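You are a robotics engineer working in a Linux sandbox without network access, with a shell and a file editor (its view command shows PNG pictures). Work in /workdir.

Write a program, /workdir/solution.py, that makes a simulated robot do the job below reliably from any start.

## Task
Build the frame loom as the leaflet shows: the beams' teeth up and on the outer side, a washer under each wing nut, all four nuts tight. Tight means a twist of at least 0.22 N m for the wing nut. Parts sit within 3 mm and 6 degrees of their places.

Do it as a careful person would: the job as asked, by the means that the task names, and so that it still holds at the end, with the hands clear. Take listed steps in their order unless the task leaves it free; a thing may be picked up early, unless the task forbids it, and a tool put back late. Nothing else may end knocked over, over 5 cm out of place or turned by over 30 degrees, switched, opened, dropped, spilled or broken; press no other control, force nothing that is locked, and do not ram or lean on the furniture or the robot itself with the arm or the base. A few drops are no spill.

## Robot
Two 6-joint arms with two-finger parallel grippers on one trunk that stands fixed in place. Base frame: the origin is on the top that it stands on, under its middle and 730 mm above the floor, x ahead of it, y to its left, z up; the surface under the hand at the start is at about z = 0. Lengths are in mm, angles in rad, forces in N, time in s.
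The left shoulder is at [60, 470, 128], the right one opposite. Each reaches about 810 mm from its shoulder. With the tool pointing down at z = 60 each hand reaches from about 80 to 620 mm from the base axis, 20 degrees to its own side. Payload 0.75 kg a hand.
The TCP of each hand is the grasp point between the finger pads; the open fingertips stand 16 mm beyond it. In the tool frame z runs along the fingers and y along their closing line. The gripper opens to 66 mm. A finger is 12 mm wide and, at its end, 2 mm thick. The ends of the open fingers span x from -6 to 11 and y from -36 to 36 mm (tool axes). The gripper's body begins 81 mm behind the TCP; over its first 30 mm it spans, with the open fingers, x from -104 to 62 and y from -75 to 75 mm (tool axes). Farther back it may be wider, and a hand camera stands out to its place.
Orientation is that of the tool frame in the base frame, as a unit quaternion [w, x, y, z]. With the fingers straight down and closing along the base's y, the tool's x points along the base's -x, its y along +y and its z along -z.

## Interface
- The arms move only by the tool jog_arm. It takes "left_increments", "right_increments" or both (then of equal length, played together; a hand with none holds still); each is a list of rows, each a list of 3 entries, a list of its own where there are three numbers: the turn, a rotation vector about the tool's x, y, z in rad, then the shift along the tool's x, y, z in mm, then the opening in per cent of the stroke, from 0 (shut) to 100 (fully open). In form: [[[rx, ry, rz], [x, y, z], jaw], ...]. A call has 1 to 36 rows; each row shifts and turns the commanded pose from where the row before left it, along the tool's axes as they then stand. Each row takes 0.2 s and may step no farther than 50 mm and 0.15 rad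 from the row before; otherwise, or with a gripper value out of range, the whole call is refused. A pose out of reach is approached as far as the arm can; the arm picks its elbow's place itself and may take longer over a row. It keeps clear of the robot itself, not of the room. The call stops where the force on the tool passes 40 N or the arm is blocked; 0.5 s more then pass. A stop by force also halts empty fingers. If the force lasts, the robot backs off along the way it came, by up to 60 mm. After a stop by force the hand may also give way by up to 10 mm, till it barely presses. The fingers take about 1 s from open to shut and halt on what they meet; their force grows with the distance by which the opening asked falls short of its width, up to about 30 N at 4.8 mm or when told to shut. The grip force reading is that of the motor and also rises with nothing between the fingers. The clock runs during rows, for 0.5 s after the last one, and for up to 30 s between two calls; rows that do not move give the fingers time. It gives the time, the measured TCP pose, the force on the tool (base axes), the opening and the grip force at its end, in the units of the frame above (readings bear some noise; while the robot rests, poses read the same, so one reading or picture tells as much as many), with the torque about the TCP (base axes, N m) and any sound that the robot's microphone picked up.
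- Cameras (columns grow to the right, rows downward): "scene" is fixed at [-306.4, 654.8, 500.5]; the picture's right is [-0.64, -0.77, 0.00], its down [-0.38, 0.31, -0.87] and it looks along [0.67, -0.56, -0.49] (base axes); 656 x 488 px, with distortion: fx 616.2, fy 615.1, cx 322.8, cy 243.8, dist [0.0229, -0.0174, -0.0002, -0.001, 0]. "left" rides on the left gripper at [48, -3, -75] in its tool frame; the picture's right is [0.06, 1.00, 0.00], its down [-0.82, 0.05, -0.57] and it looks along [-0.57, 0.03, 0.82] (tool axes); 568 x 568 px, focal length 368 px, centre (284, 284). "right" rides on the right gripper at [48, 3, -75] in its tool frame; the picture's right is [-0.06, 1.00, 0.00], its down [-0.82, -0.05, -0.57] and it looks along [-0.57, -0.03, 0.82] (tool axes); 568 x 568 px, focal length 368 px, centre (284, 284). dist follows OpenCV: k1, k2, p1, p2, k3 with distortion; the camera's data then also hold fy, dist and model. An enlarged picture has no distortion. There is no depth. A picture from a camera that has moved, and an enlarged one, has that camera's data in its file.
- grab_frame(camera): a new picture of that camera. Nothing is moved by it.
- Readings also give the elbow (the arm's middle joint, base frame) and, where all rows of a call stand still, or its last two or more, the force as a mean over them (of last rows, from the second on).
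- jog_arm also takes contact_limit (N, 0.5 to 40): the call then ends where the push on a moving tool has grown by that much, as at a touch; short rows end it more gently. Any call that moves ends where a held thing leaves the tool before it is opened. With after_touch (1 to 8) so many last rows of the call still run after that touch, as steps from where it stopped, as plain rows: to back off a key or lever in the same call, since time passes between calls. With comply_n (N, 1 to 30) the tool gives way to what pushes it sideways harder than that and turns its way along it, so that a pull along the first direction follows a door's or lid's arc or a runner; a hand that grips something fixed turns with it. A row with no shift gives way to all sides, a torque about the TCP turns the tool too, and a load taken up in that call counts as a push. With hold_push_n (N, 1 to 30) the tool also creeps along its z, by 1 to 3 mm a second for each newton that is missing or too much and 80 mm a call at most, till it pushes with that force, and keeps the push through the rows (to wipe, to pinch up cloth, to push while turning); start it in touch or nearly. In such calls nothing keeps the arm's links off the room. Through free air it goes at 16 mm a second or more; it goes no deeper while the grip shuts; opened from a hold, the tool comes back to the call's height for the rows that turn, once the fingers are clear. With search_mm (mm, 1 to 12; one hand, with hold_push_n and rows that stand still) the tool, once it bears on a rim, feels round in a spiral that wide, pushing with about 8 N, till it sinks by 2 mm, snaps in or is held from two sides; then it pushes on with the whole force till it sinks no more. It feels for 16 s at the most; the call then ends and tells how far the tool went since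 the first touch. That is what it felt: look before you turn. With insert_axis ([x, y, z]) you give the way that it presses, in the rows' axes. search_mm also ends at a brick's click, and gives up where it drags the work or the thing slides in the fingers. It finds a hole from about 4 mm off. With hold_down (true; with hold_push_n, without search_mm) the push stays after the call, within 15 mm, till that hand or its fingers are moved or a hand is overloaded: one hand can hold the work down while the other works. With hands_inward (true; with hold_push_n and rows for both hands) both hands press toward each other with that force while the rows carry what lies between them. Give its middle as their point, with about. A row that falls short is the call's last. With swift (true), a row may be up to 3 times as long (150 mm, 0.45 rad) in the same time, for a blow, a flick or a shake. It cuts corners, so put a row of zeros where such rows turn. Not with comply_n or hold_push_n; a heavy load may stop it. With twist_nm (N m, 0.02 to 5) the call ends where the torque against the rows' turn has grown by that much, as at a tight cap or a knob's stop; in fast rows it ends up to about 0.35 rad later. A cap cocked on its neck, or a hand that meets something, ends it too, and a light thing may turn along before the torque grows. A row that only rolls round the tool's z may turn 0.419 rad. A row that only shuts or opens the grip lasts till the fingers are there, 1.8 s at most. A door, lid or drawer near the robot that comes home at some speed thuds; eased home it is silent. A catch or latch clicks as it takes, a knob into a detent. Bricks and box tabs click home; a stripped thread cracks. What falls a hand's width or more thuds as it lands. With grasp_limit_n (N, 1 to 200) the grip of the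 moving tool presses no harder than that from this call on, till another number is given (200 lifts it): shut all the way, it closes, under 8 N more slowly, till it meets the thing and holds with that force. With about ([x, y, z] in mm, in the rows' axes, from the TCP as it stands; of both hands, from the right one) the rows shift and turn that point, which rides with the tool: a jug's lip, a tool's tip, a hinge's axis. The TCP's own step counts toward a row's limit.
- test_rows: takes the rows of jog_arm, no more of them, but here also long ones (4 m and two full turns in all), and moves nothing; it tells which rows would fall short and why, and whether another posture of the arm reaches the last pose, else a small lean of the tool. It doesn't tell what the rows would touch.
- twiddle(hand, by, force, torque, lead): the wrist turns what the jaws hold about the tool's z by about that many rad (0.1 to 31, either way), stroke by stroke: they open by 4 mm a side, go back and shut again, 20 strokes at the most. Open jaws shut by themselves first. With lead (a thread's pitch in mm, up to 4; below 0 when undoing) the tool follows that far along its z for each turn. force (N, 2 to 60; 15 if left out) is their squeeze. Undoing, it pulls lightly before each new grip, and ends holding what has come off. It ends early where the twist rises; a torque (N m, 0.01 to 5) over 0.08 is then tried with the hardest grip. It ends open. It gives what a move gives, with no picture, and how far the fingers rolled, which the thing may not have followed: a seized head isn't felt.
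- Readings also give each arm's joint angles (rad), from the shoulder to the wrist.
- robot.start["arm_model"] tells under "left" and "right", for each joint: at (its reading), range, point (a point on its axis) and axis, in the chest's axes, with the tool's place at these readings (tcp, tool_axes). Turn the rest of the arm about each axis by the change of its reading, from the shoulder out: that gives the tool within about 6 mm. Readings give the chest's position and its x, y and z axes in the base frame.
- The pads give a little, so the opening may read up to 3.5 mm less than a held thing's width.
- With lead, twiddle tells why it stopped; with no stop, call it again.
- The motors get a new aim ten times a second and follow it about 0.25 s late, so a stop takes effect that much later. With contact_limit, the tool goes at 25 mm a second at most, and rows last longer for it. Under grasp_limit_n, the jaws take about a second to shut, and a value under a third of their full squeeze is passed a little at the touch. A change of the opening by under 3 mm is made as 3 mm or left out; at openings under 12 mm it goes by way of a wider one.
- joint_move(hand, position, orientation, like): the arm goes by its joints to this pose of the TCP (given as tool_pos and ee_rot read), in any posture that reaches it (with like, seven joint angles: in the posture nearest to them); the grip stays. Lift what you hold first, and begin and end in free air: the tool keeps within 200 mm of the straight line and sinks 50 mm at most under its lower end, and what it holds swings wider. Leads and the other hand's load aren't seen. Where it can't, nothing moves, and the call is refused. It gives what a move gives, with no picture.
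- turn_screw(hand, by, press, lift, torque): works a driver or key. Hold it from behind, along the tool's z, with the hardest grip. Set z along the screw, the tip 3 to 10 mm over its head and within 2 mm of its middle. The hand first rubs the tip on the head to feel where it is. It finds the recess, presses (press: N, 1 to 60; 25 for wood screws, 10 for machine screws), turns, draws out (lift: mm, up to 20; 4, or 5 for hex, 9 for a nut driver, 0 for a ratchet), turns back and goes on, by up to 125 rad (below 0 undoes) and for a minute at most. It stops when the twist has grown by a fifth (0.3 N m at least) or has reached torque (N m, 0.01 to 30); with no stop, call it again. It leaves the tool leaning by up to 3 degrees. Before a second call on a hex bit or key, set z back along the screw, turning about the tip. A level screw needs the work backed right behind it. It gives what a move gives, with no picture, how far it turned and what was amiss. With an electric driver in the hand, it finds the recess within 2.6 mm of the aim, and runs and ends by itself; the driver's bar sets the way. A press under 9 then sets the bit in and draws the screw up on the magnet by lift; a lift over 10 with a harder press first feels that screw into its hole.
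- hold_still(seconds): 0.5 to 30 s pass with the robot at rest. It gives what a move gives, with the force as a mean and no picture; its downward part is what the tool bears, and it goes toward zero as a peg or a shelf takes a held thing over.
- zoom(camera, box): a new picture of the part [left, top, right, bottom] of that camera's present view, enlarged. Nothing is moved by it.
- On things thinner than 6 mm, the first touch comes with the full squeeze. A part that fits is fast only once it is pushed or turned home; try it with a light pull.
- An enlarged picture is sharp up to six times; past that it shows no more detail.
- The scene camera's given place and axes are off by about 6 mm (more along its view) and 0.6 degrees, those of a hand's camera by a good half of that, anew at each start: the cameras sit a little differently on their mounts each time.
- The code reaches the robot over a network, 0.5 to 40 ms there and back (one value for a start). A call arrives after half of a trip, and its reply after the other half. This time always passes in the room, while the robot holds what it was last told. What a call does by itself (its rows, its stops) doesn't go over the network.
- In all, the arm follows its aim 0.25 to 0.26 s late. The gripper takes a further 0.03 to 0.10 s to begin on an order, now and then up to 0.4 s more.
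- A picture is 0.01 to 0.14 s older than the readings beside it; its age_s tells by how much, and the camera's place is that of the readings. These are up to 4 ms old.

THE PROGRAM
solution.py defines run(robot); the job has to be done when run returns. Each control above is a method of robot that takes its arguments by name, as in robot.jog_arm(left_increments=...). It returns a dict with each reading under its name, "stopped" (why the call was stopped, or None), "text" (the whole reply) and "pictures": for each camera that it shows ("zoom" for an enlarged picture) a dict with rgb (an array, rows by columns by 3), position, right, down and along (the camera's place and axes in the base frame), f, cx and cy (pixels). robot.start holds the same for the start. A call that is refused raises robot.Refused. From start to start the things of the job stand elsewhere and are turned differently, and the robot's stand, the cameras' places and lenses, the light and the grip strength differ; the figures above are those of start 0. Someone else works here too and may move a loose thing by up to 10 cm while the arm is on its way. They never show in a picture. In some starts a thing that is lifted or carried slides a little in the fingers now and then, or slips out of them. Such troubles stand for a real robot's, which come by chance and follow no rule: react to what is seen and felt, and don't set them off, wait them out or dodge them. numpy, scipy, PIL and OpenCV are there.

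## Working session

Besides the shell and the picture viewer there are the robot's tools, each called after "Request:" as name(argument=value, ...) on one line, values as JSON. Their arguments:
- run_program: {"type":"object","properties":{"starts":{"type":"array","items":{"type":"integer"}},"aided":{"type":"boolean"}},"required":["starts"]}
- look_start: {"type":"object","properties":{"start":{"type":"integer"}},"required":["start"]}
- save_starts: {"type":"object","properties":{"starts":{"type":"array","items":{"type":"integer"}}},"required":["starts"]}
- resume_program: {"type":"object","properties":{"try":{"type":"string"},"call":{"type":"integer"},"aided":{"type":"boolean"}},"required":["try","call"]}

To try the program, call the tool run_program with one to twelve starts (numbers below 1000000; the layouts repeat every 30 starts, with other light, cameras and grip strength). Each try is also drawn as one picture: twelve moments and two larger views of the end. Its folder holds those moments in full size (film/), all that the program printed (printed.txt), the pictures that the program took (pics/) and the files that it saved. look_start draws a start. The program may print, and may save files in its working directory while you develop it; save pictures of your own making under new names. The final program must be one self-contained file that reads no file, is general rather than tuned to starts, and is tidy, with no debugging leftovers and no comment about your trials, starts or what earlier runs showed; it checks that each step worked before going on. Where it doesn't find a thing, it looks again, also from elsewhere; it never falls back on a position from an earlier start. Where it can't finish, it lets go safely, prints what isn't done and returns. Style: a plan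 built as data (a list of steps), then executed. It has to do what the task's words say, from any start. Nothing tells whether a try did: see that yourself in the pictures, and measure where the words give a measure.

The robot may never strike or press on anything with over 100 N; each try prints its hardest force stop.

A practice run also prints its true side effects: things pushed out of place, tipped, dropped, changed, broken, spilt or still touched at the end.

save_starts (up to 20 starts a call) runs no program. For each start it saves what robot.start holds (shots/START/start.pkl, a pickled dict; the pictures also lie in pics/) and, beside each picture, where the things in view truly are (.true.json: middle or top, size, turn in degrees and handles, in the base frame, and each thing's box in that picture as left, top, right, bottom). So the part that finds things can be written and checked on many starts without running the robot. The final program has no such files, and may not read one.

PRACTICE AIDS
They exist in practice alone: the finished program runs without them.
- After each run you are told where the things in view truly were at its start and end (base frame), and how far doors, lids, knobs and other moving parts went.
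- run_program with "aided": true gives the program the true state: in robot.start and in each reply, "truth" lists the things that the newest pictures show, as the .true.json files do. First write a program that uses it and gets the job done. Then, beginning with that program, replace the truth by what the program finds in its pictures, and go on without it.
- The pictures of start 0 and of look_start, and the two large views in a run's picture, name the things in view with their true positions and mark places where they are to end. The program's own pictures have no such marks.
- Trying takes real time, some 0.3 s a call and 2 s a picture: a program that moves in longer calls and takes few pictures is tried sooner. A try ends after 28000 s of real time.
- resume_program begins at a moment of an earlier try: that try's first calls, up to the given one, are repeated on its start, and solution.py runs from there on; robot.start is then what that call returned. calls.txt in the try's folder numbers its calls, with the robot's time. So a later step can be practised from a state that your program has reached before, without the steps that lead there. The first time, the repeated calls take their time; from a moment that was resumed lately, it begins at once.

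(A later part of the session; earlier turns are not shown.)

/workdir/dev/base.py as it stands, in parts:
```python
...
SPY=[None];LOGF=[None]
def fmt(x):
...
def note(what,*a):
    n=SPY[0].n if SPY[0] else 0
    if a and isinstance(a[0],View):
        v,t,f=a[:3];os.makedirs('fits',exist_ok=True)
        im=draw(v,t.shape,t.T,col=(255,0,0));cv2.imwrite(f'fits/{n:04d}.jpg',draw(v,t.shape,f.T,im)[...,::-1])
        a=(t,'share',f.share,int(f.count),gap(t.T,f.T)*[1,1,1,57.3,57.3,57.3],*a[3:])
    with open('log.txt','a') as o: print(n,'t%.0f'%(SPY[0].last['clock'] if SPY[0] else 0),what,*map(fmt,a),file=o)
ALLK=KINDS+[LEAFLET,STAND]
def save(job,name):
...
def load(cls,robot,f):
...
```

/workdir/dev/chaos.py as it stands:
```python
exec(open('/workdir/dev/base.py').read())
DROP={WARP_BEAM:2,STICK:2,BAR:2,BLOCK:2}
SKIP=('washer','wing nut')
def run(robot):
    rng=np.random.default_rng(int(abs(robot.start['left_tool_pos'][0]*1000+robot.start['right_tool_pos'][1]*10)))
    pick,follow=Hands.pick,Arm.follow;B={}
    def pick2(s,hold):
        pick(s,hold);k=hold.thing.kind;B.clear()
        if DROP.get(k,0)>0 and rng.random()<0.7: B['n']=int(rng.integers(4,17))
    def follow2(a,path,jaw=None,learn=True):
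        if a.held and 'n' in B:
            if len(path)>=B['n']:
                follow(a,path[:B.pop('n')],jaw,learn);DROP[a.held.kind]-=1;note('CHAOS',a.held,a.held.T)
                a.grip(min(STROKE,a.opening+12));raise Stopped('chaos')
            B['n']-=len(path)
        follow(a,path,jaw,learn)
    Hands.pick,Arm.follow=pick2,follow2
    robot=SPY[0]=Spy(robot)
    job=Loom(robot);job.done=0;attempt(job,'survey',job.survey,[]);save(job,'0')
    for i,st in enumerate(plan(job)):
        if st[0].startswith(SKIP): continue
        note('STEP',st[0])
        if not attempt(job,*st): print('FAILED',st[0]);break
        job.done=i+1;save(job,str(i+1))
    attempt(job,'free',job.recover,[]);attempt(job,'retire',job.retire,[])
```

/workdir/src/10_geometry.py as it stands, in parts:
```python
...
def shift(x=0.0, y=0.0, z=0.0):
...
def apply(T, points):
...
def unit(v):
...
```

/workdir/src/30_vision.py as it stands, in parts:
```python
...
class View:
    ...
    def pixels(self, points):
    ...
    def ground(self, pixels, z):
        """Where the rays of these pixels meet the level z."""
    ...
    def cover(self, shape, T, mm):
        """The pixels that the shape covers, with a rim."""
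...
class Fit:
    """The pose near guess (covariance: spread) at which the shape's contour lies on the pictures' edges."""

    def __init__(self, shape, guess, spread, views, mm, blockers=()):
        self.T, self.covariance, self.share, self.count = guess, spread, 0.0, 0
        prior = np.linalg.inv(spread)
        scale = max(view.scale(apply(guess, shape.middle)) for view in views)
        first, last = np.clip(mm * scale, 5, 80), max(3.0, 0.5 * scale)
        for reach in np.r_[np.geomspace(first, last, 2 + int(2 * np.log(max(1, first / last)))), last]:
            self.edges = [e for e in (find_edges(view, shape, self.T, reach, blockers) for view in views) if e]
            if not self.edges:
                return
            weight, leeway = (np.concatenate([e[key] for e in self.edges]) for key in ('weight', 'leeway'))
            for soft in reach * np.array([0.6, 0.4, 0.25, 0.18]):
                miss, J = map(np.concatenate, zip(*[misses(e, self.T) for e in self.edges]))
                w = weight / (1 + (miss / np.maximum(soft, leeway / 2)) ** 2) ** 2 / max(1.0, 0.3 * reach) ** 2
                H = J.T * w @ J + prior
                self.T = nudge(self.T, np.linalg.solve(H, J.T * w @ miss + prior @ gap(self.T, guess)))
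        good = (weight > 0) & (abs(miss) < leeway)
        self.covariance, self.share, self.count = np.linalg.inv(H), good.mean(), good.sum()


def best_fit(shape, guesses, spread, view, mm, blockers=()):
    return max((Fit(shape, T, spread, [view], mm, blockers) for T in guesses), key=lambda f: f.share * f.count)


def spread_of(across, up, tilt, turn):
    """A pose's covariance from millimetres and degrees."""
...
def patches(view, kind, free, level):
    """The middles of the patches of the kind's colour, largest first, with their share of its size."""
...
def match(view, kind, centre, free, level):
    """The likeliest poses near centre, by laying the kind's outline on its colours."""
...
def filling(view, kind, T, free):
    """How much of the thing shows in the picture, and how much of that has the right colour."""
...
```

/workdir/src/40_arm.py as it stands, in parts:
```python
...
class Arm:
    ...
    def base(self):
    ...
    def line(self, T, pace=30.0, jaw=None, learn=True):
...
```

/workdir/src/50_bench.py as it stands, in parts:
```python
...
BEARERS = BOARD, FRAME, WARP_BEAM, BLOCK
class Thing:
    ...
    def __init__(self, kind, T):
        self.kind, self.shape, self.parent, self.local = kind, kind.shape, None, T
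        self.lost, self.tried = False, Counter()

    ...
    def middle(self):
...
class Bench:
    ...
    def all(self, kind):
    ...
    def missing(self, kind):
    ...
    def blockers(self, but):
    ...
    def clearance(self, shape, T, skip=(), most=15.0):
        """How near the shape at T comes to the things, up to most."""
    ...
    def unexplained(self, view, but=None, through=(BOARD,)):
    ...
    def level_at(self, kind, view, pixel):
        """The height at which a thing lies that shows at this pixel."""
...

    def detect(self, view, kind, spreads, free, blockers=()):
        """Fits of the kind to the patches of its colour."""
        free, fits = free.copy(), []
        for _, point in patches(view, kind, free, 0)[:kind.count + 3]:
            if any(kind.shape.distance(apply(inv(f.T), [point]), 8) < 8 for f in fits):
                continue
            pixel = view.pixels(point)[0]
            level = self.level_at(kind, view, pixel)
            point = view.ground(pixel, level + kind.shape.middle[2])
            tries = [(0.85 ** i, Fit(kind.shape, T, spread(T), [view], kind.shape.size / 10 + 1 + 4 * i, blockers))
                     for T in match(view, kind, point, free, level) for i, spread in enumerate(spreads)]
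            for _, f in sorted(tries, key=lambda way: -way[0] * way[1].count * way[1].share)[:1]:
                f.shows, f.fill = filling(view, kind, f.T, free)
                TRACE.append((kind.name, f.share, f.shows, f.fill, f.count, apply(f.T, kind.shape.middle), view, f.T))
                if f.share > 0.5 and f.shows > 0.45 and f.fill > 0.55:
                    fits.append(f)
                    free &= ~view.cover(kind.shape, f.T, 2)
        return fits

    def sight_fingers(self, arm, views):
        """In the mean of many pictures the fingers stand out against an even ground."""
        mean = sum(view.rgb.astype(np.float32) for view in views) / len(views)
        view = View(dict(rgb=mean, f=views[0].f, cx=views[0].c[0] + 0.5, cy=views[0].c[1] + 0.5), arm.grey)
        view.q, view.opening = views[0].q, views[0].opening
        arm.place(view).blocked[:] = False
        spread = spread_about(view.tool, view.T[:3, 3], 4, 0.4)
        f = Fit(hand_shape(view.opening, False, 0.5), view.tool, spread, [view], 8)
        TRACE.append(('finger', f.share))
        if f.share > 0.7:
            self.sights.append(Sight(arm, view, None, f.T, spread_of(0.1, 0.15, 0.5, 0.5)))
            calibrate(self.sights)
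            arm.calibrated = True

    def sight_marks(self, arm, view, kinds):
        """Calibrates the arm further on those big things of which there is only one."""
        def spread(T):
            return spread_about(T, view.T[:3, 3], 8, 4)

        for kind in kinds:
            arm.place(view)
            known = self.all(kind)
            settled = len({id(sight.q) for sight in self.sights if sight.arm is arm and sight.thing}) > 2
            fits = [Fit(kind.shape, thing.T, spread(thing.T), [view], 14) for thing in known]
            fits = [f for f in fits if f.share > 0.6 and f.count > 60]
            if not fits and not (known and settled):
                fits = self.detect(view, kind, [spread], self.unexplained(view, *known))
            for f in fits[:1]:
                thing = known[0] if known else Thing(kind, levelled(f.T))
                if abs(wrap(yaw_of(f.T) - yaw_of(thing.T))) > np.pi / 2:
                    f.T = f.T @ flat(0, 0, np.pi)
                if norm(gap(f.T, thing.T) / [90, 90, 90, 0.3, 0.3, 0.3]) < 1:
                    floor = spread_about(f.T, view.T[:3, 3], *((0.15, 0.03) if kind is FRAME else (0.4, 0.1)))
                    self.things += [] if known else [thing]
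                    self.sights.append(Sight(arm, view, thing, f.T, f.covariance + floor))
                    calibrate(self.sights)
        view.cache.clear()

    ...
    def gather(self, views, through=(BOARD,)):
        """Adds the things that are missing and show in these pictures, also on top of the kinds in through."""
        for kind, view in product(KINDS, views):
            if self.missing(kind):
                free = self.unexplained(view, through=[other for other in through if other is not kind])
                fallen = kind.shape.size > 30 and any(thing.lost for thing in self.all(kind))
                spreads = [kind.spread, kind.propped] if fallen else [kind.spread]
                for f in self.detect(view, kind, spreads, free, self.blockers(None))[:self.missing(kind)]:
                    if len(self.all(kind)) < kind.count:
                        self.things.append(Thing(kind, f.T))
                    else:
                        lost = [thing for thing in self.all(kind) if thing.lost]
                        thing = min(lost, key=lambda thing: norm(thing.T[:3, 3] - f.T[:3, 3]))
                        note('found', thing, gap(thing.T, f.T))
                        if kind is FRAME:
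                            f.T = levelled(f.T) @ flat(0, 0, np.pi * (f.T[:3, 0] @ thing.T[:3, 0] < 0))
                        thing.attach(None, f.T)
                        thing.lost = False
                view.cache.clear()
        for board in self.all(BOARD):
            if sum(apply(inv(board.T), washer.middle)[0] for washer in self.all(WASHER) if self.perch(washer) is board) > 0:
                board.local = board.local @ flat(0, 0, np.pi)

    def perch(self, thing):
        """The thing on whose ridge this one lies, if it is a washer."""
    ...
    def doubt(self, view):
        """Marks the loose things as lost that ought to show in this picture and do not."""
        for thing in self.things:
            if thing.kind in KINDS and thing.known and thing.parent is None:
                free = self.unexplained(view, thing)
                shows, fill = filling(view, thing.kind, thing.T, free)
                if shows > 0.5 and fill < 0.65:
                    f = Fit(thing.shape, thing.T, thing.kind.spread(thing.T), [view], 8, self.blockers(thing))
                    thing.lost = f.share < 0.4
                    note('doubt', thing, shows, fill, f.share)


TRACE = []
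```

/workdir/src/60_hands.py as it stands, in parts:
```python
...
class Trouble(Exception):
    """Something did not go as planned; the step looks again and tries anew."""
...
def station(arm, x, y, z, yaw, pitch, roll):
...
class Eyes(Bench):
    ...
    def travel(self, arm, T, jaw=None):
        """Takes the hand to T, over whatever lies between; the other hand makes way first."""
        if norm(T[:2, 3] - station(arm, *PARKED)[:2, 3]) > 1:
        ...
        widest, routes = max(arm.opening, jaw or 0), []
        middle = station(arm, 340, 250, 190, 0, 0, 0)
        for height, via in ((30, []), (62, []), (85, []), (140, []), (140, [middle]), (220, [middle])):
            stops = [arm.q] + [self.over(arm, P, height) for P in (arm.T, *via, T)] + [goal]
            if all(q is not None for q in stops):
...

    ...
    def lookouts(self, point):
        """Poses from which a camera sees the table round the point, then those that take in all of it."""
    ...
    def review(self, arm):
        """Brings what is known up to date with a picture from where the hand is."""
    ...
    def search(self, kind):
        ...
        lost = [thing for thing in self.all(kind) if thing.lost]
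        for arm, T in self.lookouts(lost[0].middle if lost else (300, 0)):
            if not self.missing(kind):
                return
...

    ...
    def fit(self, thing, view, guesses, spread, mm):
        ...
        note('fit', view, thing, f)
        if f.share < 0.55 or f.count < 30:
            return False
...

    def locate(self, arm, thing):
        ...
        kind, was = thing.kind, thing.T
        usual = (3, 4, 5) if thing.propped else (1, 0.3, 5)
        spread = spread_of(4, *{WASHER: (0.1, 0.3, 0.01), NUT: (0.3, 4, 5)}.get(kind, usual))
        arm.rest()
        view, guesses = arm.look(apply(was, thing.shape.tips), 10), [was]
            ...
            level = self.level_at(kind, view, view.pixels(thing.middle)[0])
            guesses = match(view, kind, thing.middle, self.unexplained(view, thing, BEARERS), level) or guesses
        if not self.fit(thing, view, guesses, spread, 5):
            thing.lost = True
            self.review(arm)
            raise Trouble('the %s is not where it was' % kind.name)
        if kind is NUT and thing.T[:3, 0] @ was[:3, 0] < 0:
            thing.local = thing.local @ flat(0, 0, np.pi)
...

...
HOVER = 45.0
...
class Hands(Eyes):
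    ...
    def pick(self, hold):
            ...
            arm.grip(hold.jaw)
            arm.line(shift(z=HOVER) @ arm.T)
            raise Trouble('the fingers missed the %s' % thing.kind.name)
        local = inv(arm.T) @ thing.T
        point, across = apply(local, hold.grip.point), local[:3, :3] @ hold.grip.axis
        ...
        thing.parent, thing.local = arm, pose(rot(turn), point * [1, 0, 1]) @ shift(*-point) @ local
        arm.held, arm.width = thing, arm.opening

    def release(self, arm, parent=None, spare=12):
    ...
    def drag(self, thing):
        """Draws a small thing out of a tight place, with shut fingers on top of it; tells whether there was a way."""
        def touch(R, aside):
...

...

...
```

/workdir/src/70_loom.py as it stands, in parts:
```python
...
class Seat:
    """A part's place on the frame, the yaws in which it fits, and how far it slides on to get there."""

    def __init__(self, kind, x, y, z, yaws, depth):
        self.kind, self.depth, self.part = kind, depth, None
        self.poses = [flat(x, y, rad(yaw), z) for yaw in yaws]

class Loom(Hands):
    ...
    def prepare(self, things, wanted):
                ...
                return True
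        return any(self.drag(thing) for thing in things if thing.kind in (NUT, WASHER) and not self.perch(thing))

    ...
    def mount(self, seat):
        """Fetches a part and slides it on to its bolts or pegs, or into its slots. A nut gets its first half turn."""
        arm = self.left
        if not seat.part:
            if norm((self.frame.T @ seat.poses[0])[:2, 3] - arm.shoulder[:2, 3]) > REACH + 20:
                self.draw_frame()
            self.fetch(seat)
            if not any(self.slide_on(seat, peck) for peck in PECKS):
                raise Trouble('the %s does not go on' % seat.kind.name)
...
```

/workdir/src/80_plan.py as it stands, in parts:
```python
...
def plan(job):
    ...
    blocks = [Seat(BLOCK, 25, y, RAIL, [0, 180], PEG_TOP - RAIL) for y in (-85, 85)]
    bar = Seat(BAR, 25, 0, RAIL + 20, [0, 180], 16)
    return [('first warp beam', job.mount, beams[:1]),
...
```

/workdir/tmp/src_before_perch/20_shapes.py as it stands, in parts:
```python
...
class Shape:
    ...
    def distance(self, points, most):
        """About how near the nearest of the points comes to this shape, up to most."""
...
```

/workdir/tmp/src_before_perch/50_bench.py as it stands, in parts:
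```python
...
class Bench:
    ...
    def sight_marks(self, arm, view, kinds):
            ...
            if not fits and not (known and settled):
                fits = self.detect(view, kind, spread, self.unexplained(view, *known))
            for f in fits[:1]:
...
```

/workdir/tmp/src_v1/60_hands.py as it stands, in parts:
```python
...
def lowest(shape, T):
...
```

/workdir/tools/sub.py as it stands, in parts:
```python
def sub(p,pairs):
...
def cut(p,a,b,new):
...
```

View /workdir/tmp/a.jpg

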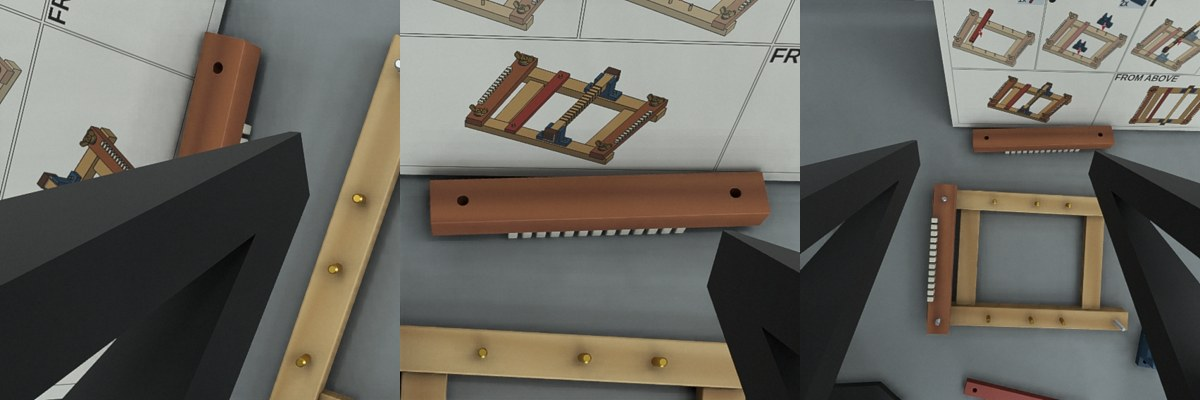

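```bash
cd /workdir; cat runs/023_*/log.txt runs/024_*/log.txt | awk '/ opening /{h=1} /CONFIRM|TROUBLE| STEP /{h=0} / in hand/{h=0} / travel /{c[h" "$NF]++} END{for(k in c)print k,c[k]}' | sort; cat runs/023_*/log.txt runs/024_*/log.txt | awk '/ STEP /{s=$4" "$5" "$6} / opening /{h=1} /CONFIRM|TROUBLE| STEP | in hand/{h=0} / travel /&&h&&$NF>3{print s,$0}' | cut -c1-150 | head -30
```

```text
0 1 786
0 2 53
0 3 69
0 4 4
1 1 76
1 2 211
1 3 37
1 4 7
1 5 1
1 6 1
heddle bar  1102 t1475 travel left (329.3 162.2 100.6|6.2 179.8 -0.3) room 14.00 4
heddle bar  1199 t1675 travel left (359.5 193.0 100.3|2.0 179.9 -0.3) room 14.00 4
heddle bar  1134 t1523 travel left (308.6 136.2 100.7|10.3 179.3 -0.5) room 14.00 4
second warp beam 142 t209 travel left (296.7 42.3 86.3|179.5 -9.5 0.2) room 14.00 6
second warp beam 203 t272 travel left (293.5 36.7 86.0|-17.2 -178.9 -0.3) room 14.00 4
wing nut 1 454 t592 travel left (260.7 -6.5 50.3|43.4 132.2 11.1) room 14.00 4
wing nut 4 927 t1300 travel left (265.9 -8.6 48.4|-19.9 139.3 12.8) room 14.00 4
heddle block 2 1141 t1534 travel right (265.7 -18.7 61.0|-10.9 142.6 3.7) room 14.00 5
first warp beam 99 t158 travel left (380.8 256.2 85.5|-179.9 4.3 0.4) room 14.00 4
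```

```bash
cd /workdir; cat tools/sub.py; cat > tmp/e1.py <<'EOF'
exec(open('/workdir/tools/sub.py').read())
sub('src/30_vision.py',[
("""    \"\"\"The pose near guess (covariance: spread) at which the shape's contour lies on the pictures' edges.\"\"\"
""","""    \"\"\"The pose near guess (covariance: spread) at which the shape's contour lies on the pictures' edges.

    share is the part of the contour that does; firm is the same for the worst direction, as of a slat's ends.
    \"\"\"
"""),
("self.T, self.covariance, self.share, self.count = guess, spread, 0.0, 0","self.T, self.covariance, self.share, self.firm, self.count = guess, spread, 0.0, 0.0, 0"),
("""        self.covariance, self.share, self.count = np.linalg.inv(H), good.mean(), good.sum()
""","""        telling = (unit(J[:, :3]) @ self.T[:3, :3]) ** 2
        self.covariance, self.share, self.count = np.linalg.inv(H), good.mean(), good.sum()
        self.firm = ((good @ telling + 3) / (telling.sum(0) + 3)).min()

    @property
    def merit(self):
        return self.count * self.share * self.firm
"""),
("key=lambda f: f.share * f.count)","key=lambda f: f.merit)"),
])
sub('src/50_bench.py',[
("self.lost, self.tried = False, Counter()","self.lost, self.tried, self.missed_at = False, Counter(), []"),
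])
cut('src/50_bench.py',"    def detect(self","    def sight_fingers",'''    def can_lie(self, shape, T):
        """Whether a thing at T would be borne by something, and be within nothing."""
        things = [thing for thing in self.things if thing.known]
        sunk = min([lowest(shape, T)] + [thing.shape.distance(apply(inv(thing.T) @ T, shape.skin), 0) for thing in things])
        return sunk > -4.5 and min(lowest(shape, T), self.clearance(shape, T, set(self.things) - set(things), 5)) < 4.5

    def detect(self, view, kind, spread, free, blockers=(), fallen=False):
        """Fits of the kind to the patches of its colour; what has fallen may lie aslant and on top of things."""
        free, fits = free.copy(), []
        for _, point in patches(view, kind, free, 0)[:kind.count + 3]:
            if any(kind.shape.distance(apply(inv(f.T), [point]), 8) < 8 for f in fits):
                continue
            pixel = view.pixels(point)[0]
            level, reach, tries = self.level_at(kind, view, pixel), kind.shape.size / 10 + 1, []
            heights = {level} | ({0, 18, 36} if kind.shape.size > 30 else set()) if fallen else ()
            for odds, z, loose, mm in [(1, level, spread, reach)] + [(0.8, z, kind.propped, reach + 4) for z in heights]:
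                for T in match(view, kind, view.ground(pixel, z + kind.shape.middle[2]), free, z):
                    f = Fit(kind.shape, T, loose(T), [view], mm, blockers)
                    if not fallen or self.can_lie(kind.shape, f.T):
                        tries.append((odds * f.merit, f))
            for _, f in sorted(tries, key=lambda way: -way[0])[:1]:
                f.shows, f.fill = filling(view, kind, f.T, free)
                TRACE.append((kind.name, f.share, f.shows, f.fill, f.count, apply(f.T, kind.shape.middle), view, f.T, f.firm))
                if f.share > 0.5 and f.firm > 0.35 and f.shows > 0.45 and f.fill > 0.55:
                    fits.append(f)
                    free &= ~view.cover(kind.shape, f.T, 2)
        return fits

''')
sub('src/50_bench.py',[
("self.detect(view, kind, [spread], self.unexplained(view, *known))","self.detect(view, kind, spread, self.unexplained(view, *known))"),
("""                fallen = kind.shape.size > 30 and any(thing.lost for thing in self.all(kind))
                spreads = [kind.spread, kind.propped] if fallen else [kind.spread]
                for f in self.detect(view, kind, spreads, free, self.blockers(None))[:self.missing(kind)]:
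""","""                fallen = bool(kind.grips) and kind is not FRAME and any(thing.lost for thing in self.all(kind))
                fits = self.detect(view, kind, kind.spread, free, self.blockers(None), fallen)
                ghosts = [T for thing in self.all(kind) for T in thing.missed_at]
                fits = [f for f in fits if sum(norm(gap(T, f.T)[:3]) < 5 for T in ghosts) < 2]
                for f in fits[:self.missing(kind)]:
"""),
("note('found', thing, gap(thing.T, f.T))","note('found', thing, f.T, f.share, f.firm, gap(thing.T, f.T)[:3], truth_of(thing, f.T))"),
])
sub('src/60_hands.py',[
("""        middle = station(arm, 340, 250, 190, 0, 0, 0)
        for height, via in ((30, []), (62, []), (85, []), (140, []), (140, [middle]), (220, [middle])):
""","""        middle = [station(arm, 320, 240, 20, 0, 0, 0)]
        for height, via in ((30, []), (62, []), (85, []), (110, []), (85, middle), (140, []), (140, middle), (220, middle)):
"""),
("""        for arm, T in self.lookouts(lost[0].middle if lost else (300, 0)):
""","""        lookouts = self.lookouts(lost[0].middle if lost else (300, 0))
        first = len(lost[0].missed_at) % 3 if lost else 0
        for arm, T in lookouts[first:] + lookouts[:first]:
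"""),
("if f.share < 0.55 or f.count < 30:","if f.share < 0.55 or f.firm < 0.35 or f.count < 30:"),
("""            thing.lost = True
            self.review(arm)
""","""            thing.lost = True
            thing.missed_at.append(was)
            self.review(arm)
"""),
("""            arm.line(shift(z=HOVER) @ arm.T)
            raise Trouble('the fingers missed""","""            arm.line(shift(z=HOVER) @ arm.T)
            thing.lost = thing.propped
            raise Trouble('the fingers missed"""),
])
sub('dev/base.py',[
("a=(t,'share',f.share,int(f.count)","a=(t,'share',f.share,'firm',f.firm,int(f.count)"),
("ALLK=KINDS","""def truth_of(thing,T):
    tr=getattr(SPY[0],'truth',None)
    if not tr: return ''
    m=apply(T,thing.shape.middle);w=thing.kind.name.split()[-1]
    c=[t for t in tr if w in t.get('name','')]
    if not c: return 'no truth'
    P=lambda t:np.array(t.get('middle',t.get('top')))
    t=min(c,key=lambda t:norm(P(t)-m));return 'TRUE off '+fmt(P(t)-m)
ALLK=KINDS"""),
])
EOF
python3 tmp/e1.py; python3 -c "
import json;d=json.load(open('/workdir/shots/1/pics/000_scene.true.json'));print(type(d));print(json.dumps(d)[:1500])"
```

```text
def sub(p,pairs):
    p='/workdir/'+p;s=open(p).read()
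    for a,b in pairs:
        assert s.count(a)==1,(p,a,s.count(a))
        s=s.replace(a,b)
    open(p,'w').write(s)
def cut(p,a,b,new):
    p='/workdir/'+p;s=open(p).read();i=s.index(a);j=s.index(b,i) if b else len(s)
    open(p,'w').write(s[:i]+new+s[j:])
<class 'dict'>
{"time_s": 0.0, "things": [{"name": "loom frame", "centre": [372.0, 112.0, 23.0], "size": [300.0, 198.0, 45.0], "yaw": -94.0, "tilt": 0, "foot_top_z": [0.0, 45.0], "box": [235, 166, 388, 299]}, {"name": "warp beam", "centre": [399.0, 312.0, 12.0], "size": [30.0, 210.0, 23.0], "yaw": -87.0, "tilt": 0, "foot_top_z": [0.0, 23.0], "box": [203, 277, 326, 322]}, {"name": "warp beam", "centre": [502.0, 377.0, 12.0], "size": [30.0, 210.0, 23.0], "yaw": 83.0, "tilt": 0, "foot_top_z": [0.0, 23.0], "box": [135, 282, 251, 344]}, {"name": "washer", "centre": [344.0, -128.0, 17.0], "size": [18.0, 18.0, 2.0], "yaw": 90.0, "tilt": 0, "foot_top_z": [16.0, 18.0], "box": [358, 158, 366, 163]}, {"name": "washer", "centre": [388.0, -128.0, 17.0], "size": [18.0, 18.0, 2.0], "yaw": 90.0, "tilt": 0, "foot_top_z": [16.0, 18.0], "box": [340, 154, 347, 158]}, {"name": "washer", "centre": [432.0, -128.0, 17.0], "size": [18.0, 18.0, 2.0], "yaw": 90.0, "tilt": 0, "foot_top_z": [16.0, 18.0], "box": [322, 150, 329, 155]}, {"name": "washer", "centre": [476.0, -128.0, 17.0], "size": [18.0, 18.0, 2.0], "yaw": 90.0, "tilt": 0, "foot_top_z": [16.0, 18.0], "box": [304, 147, 311, 152]}, {"name": "heddle block", "centre": [202.0, -67.0, 20.0], "size": [64.0, 20.0, 40.0], "yaw": 84.0, "tilt": 0, "foot_top_z": [0.0, 40.0], "box": [411, 174, 428, 204]}, {"name": "heddle block", "centre": [199.0, 16.0, 20.0], "size": [64.0, 20.0, 40.0], "yaw": -13.0, "tilt": 0, "foot_top_z": [0.0, 40.0], "box": [396, 199, 430, 227]}, {
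```

```bash
cd /workdir; cat > tmp/e1.py <<'EOF'
exec(open('/workdir/tools/sub.py').read())
sub('dev/base.py',[("tr=getattr(SPY[0],'truth',None)\n","tr=getattr(SPY[0],'truth',None)\n    tr=tr.get('things') if isinstance(tr,dict) else tr\n"),
("P=lambda t:np.array(t.get('middle',t.get('top')))","P=lambda t:np.array(t['centre'])"),
("return 'TRUE off '+fmt(P(t)-m)","return 'TRUE off '+fmt(P(t)-m)+' tilt %s'%t.get('tilt')")])
cut('src/50_bench.py',"    @property\n    def propped","    @property\n    def known","")
sub('src/50_bench.py',[
("self.lost, self.tried, self.missed_at = False, Counter(), []","self.lost, self.propped, self.tried, self.missed_at = False, False, Counter(), []"),
("""                    f = Fit(kind.shape, T, loose(T), [view], mm, blockers)
""","""                    f = Fit(kind.shape, T, loose(T), [view], mm, blockers)
                    f.propped = odds < 1
"""),
("thing.lost = False\n","thing.lost, thing.propped = False, f.propped\n"),
("f.share, f.firm, gap(thing.T, f.T)[:3]","f.share, f.firm, f.propped, gap(thing.T, f.T)[:3]"),
("Fit(thing.shape, thing.T, thing.kind.spread(thing.T), [view], 8,","Fit(thing.shape, thing.T, thing.kind.spread(thing.T), [view], 8,"),
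])
sub('src/60_hands.py',[
("""        usual = (3, 4, 5) if thing.propped else (1, 0.3, 5)
        spread = spread_of(4, *{WASHER: (0.1, 0.3, 0.01), NUT: (0.3, 4, 5)}.get(kind, usual))
""","""        up, tilt = (4, 6) if thing.propped else {WASHER: (0.1, 0.3), NUT: (0.3, 4)}.get(kind, (1, 0.3))
        spread = spread_of(4, up, tilt, 0.01 if kind is WASHER else 5)
"""),
("""guesses = match(view, kind, thing.middle, self.unexplained(view, thing, BEARERS), level) or guesses
""","""guesses = match(view, kind, thing.middle, self.unexplained(view, thing, BEARERS), level) or guesses
            guesses += [was] * thing.propped
"""),
("""        arm.held, arm.width = thing, arm.opening
""","""        arm.held, arm.width, thing.propped, thing.missed_at = thing, arm.opening, False, []
"""),
("""Draws a small thing out of a tight place""","""Draws a thing out of a tight place"""),
])
sub('src/70_loom.py',[
("return any(self.drag(thing) for thing in things if thing.kind in (NUT, WASHER) and not self.perch(thing))",
 "return any(self.drag(thing) for thing in things if thing.kind is not BLOCK and not self.perch(thing))"),
("""    \"\"\"A part's place on the frame, the yaws in which it fits, and how far it slides on to get there.\"\"\"

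    def __init__(self, kind, x, y, z, yaws, depth):
        self.kind, self.depth, self.part = kind, depth, None
""","""    \"\"\"A part's place on the frame, the yaws in which it fits, how far it slides on, and the loose seats under it.\"\"\"

    def __init__(self, kind, x, y, z, yaws, depth, below=()):
        self.kind, self.depth, self.below, self.part, self.tries = kind, depth, below, None, 0
"""),
("""        if not seat.part:
            if norm(""","""        if not seat.part:
            seat.tries += 1
            for below in seat.below if seat.tries > 1 else ():
                self.mount(below)
            if norm("""),
])
sub('src/80_plan.py',[("RAIL + 20, [0, 180], 16)","RAIL + 20, [0, 180], 16, blocks)")])
sub('dev/chaos.py',[("DROP={WARP_BEAM:2,STICK:2,BAR:2,BLOCK:2}","DROP={WARP_BEAM:2,STICK:3,BAR:3,BLOCK:3}"),
("B['n']=int(rng.integers(4,17))","B['n']=int(rng.integers(6,19))"),
("        note('STEP',st[0])\n","        note('STEP',st[0])\n        if st[0].startswith('wing'): st=(st[0],job.mount,st[2])\n")])
EOF
python3 tmp/e1.py; grep -n "def touch" -A6 src/60_hands.py; timeout 500 python3 dev/fake.py 1 9 18 2>&1 | tail -5; cp dev/chaos.py solution.py
```

```text
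417:        def touch(R, aside):
418-            T = pose(R, apply(thing.T, thing.kind.grips[0].point) + aside + 20 * EZ) @ shift(*-TIP)
419-            while thing.shape.distance(apply(inv(thing.T) @ T, tips), 1) > 0.2 and apply(T, TIP)[2] > 0:
420-                T = shift(z=-0.3) @ T
421-            return T
422-
423-        tips = np.array([(x, y, 16) for x in np.linspace(-1.9, 8.2, 7) for y in (-3, 3)])
1 4s 455 F:-50,80,0 M:blockl F:-50,80,0 M:beaml p p p p S:nutl-36/15/1 S:nutr-36/22/3 S:nutr36/22/4
9 5s 469 F:-70,100,0 M:beaml F:-70,100,0 M:stickl F:-70,100,0 M:nutl F:-70,100,0 p p p p S:nutl36/15/1 S:nutr-36/22/4 S:nutr-36/15/1
18 5s 492 F:-50,120,0 M:beaml F:-50,120,0 M:blockl F:-50,120,0 p p p p S:nutl-36/22/4 S:nutr-36/22/3 S:nutr-36/22/4 S:nutr-36/22/4
```

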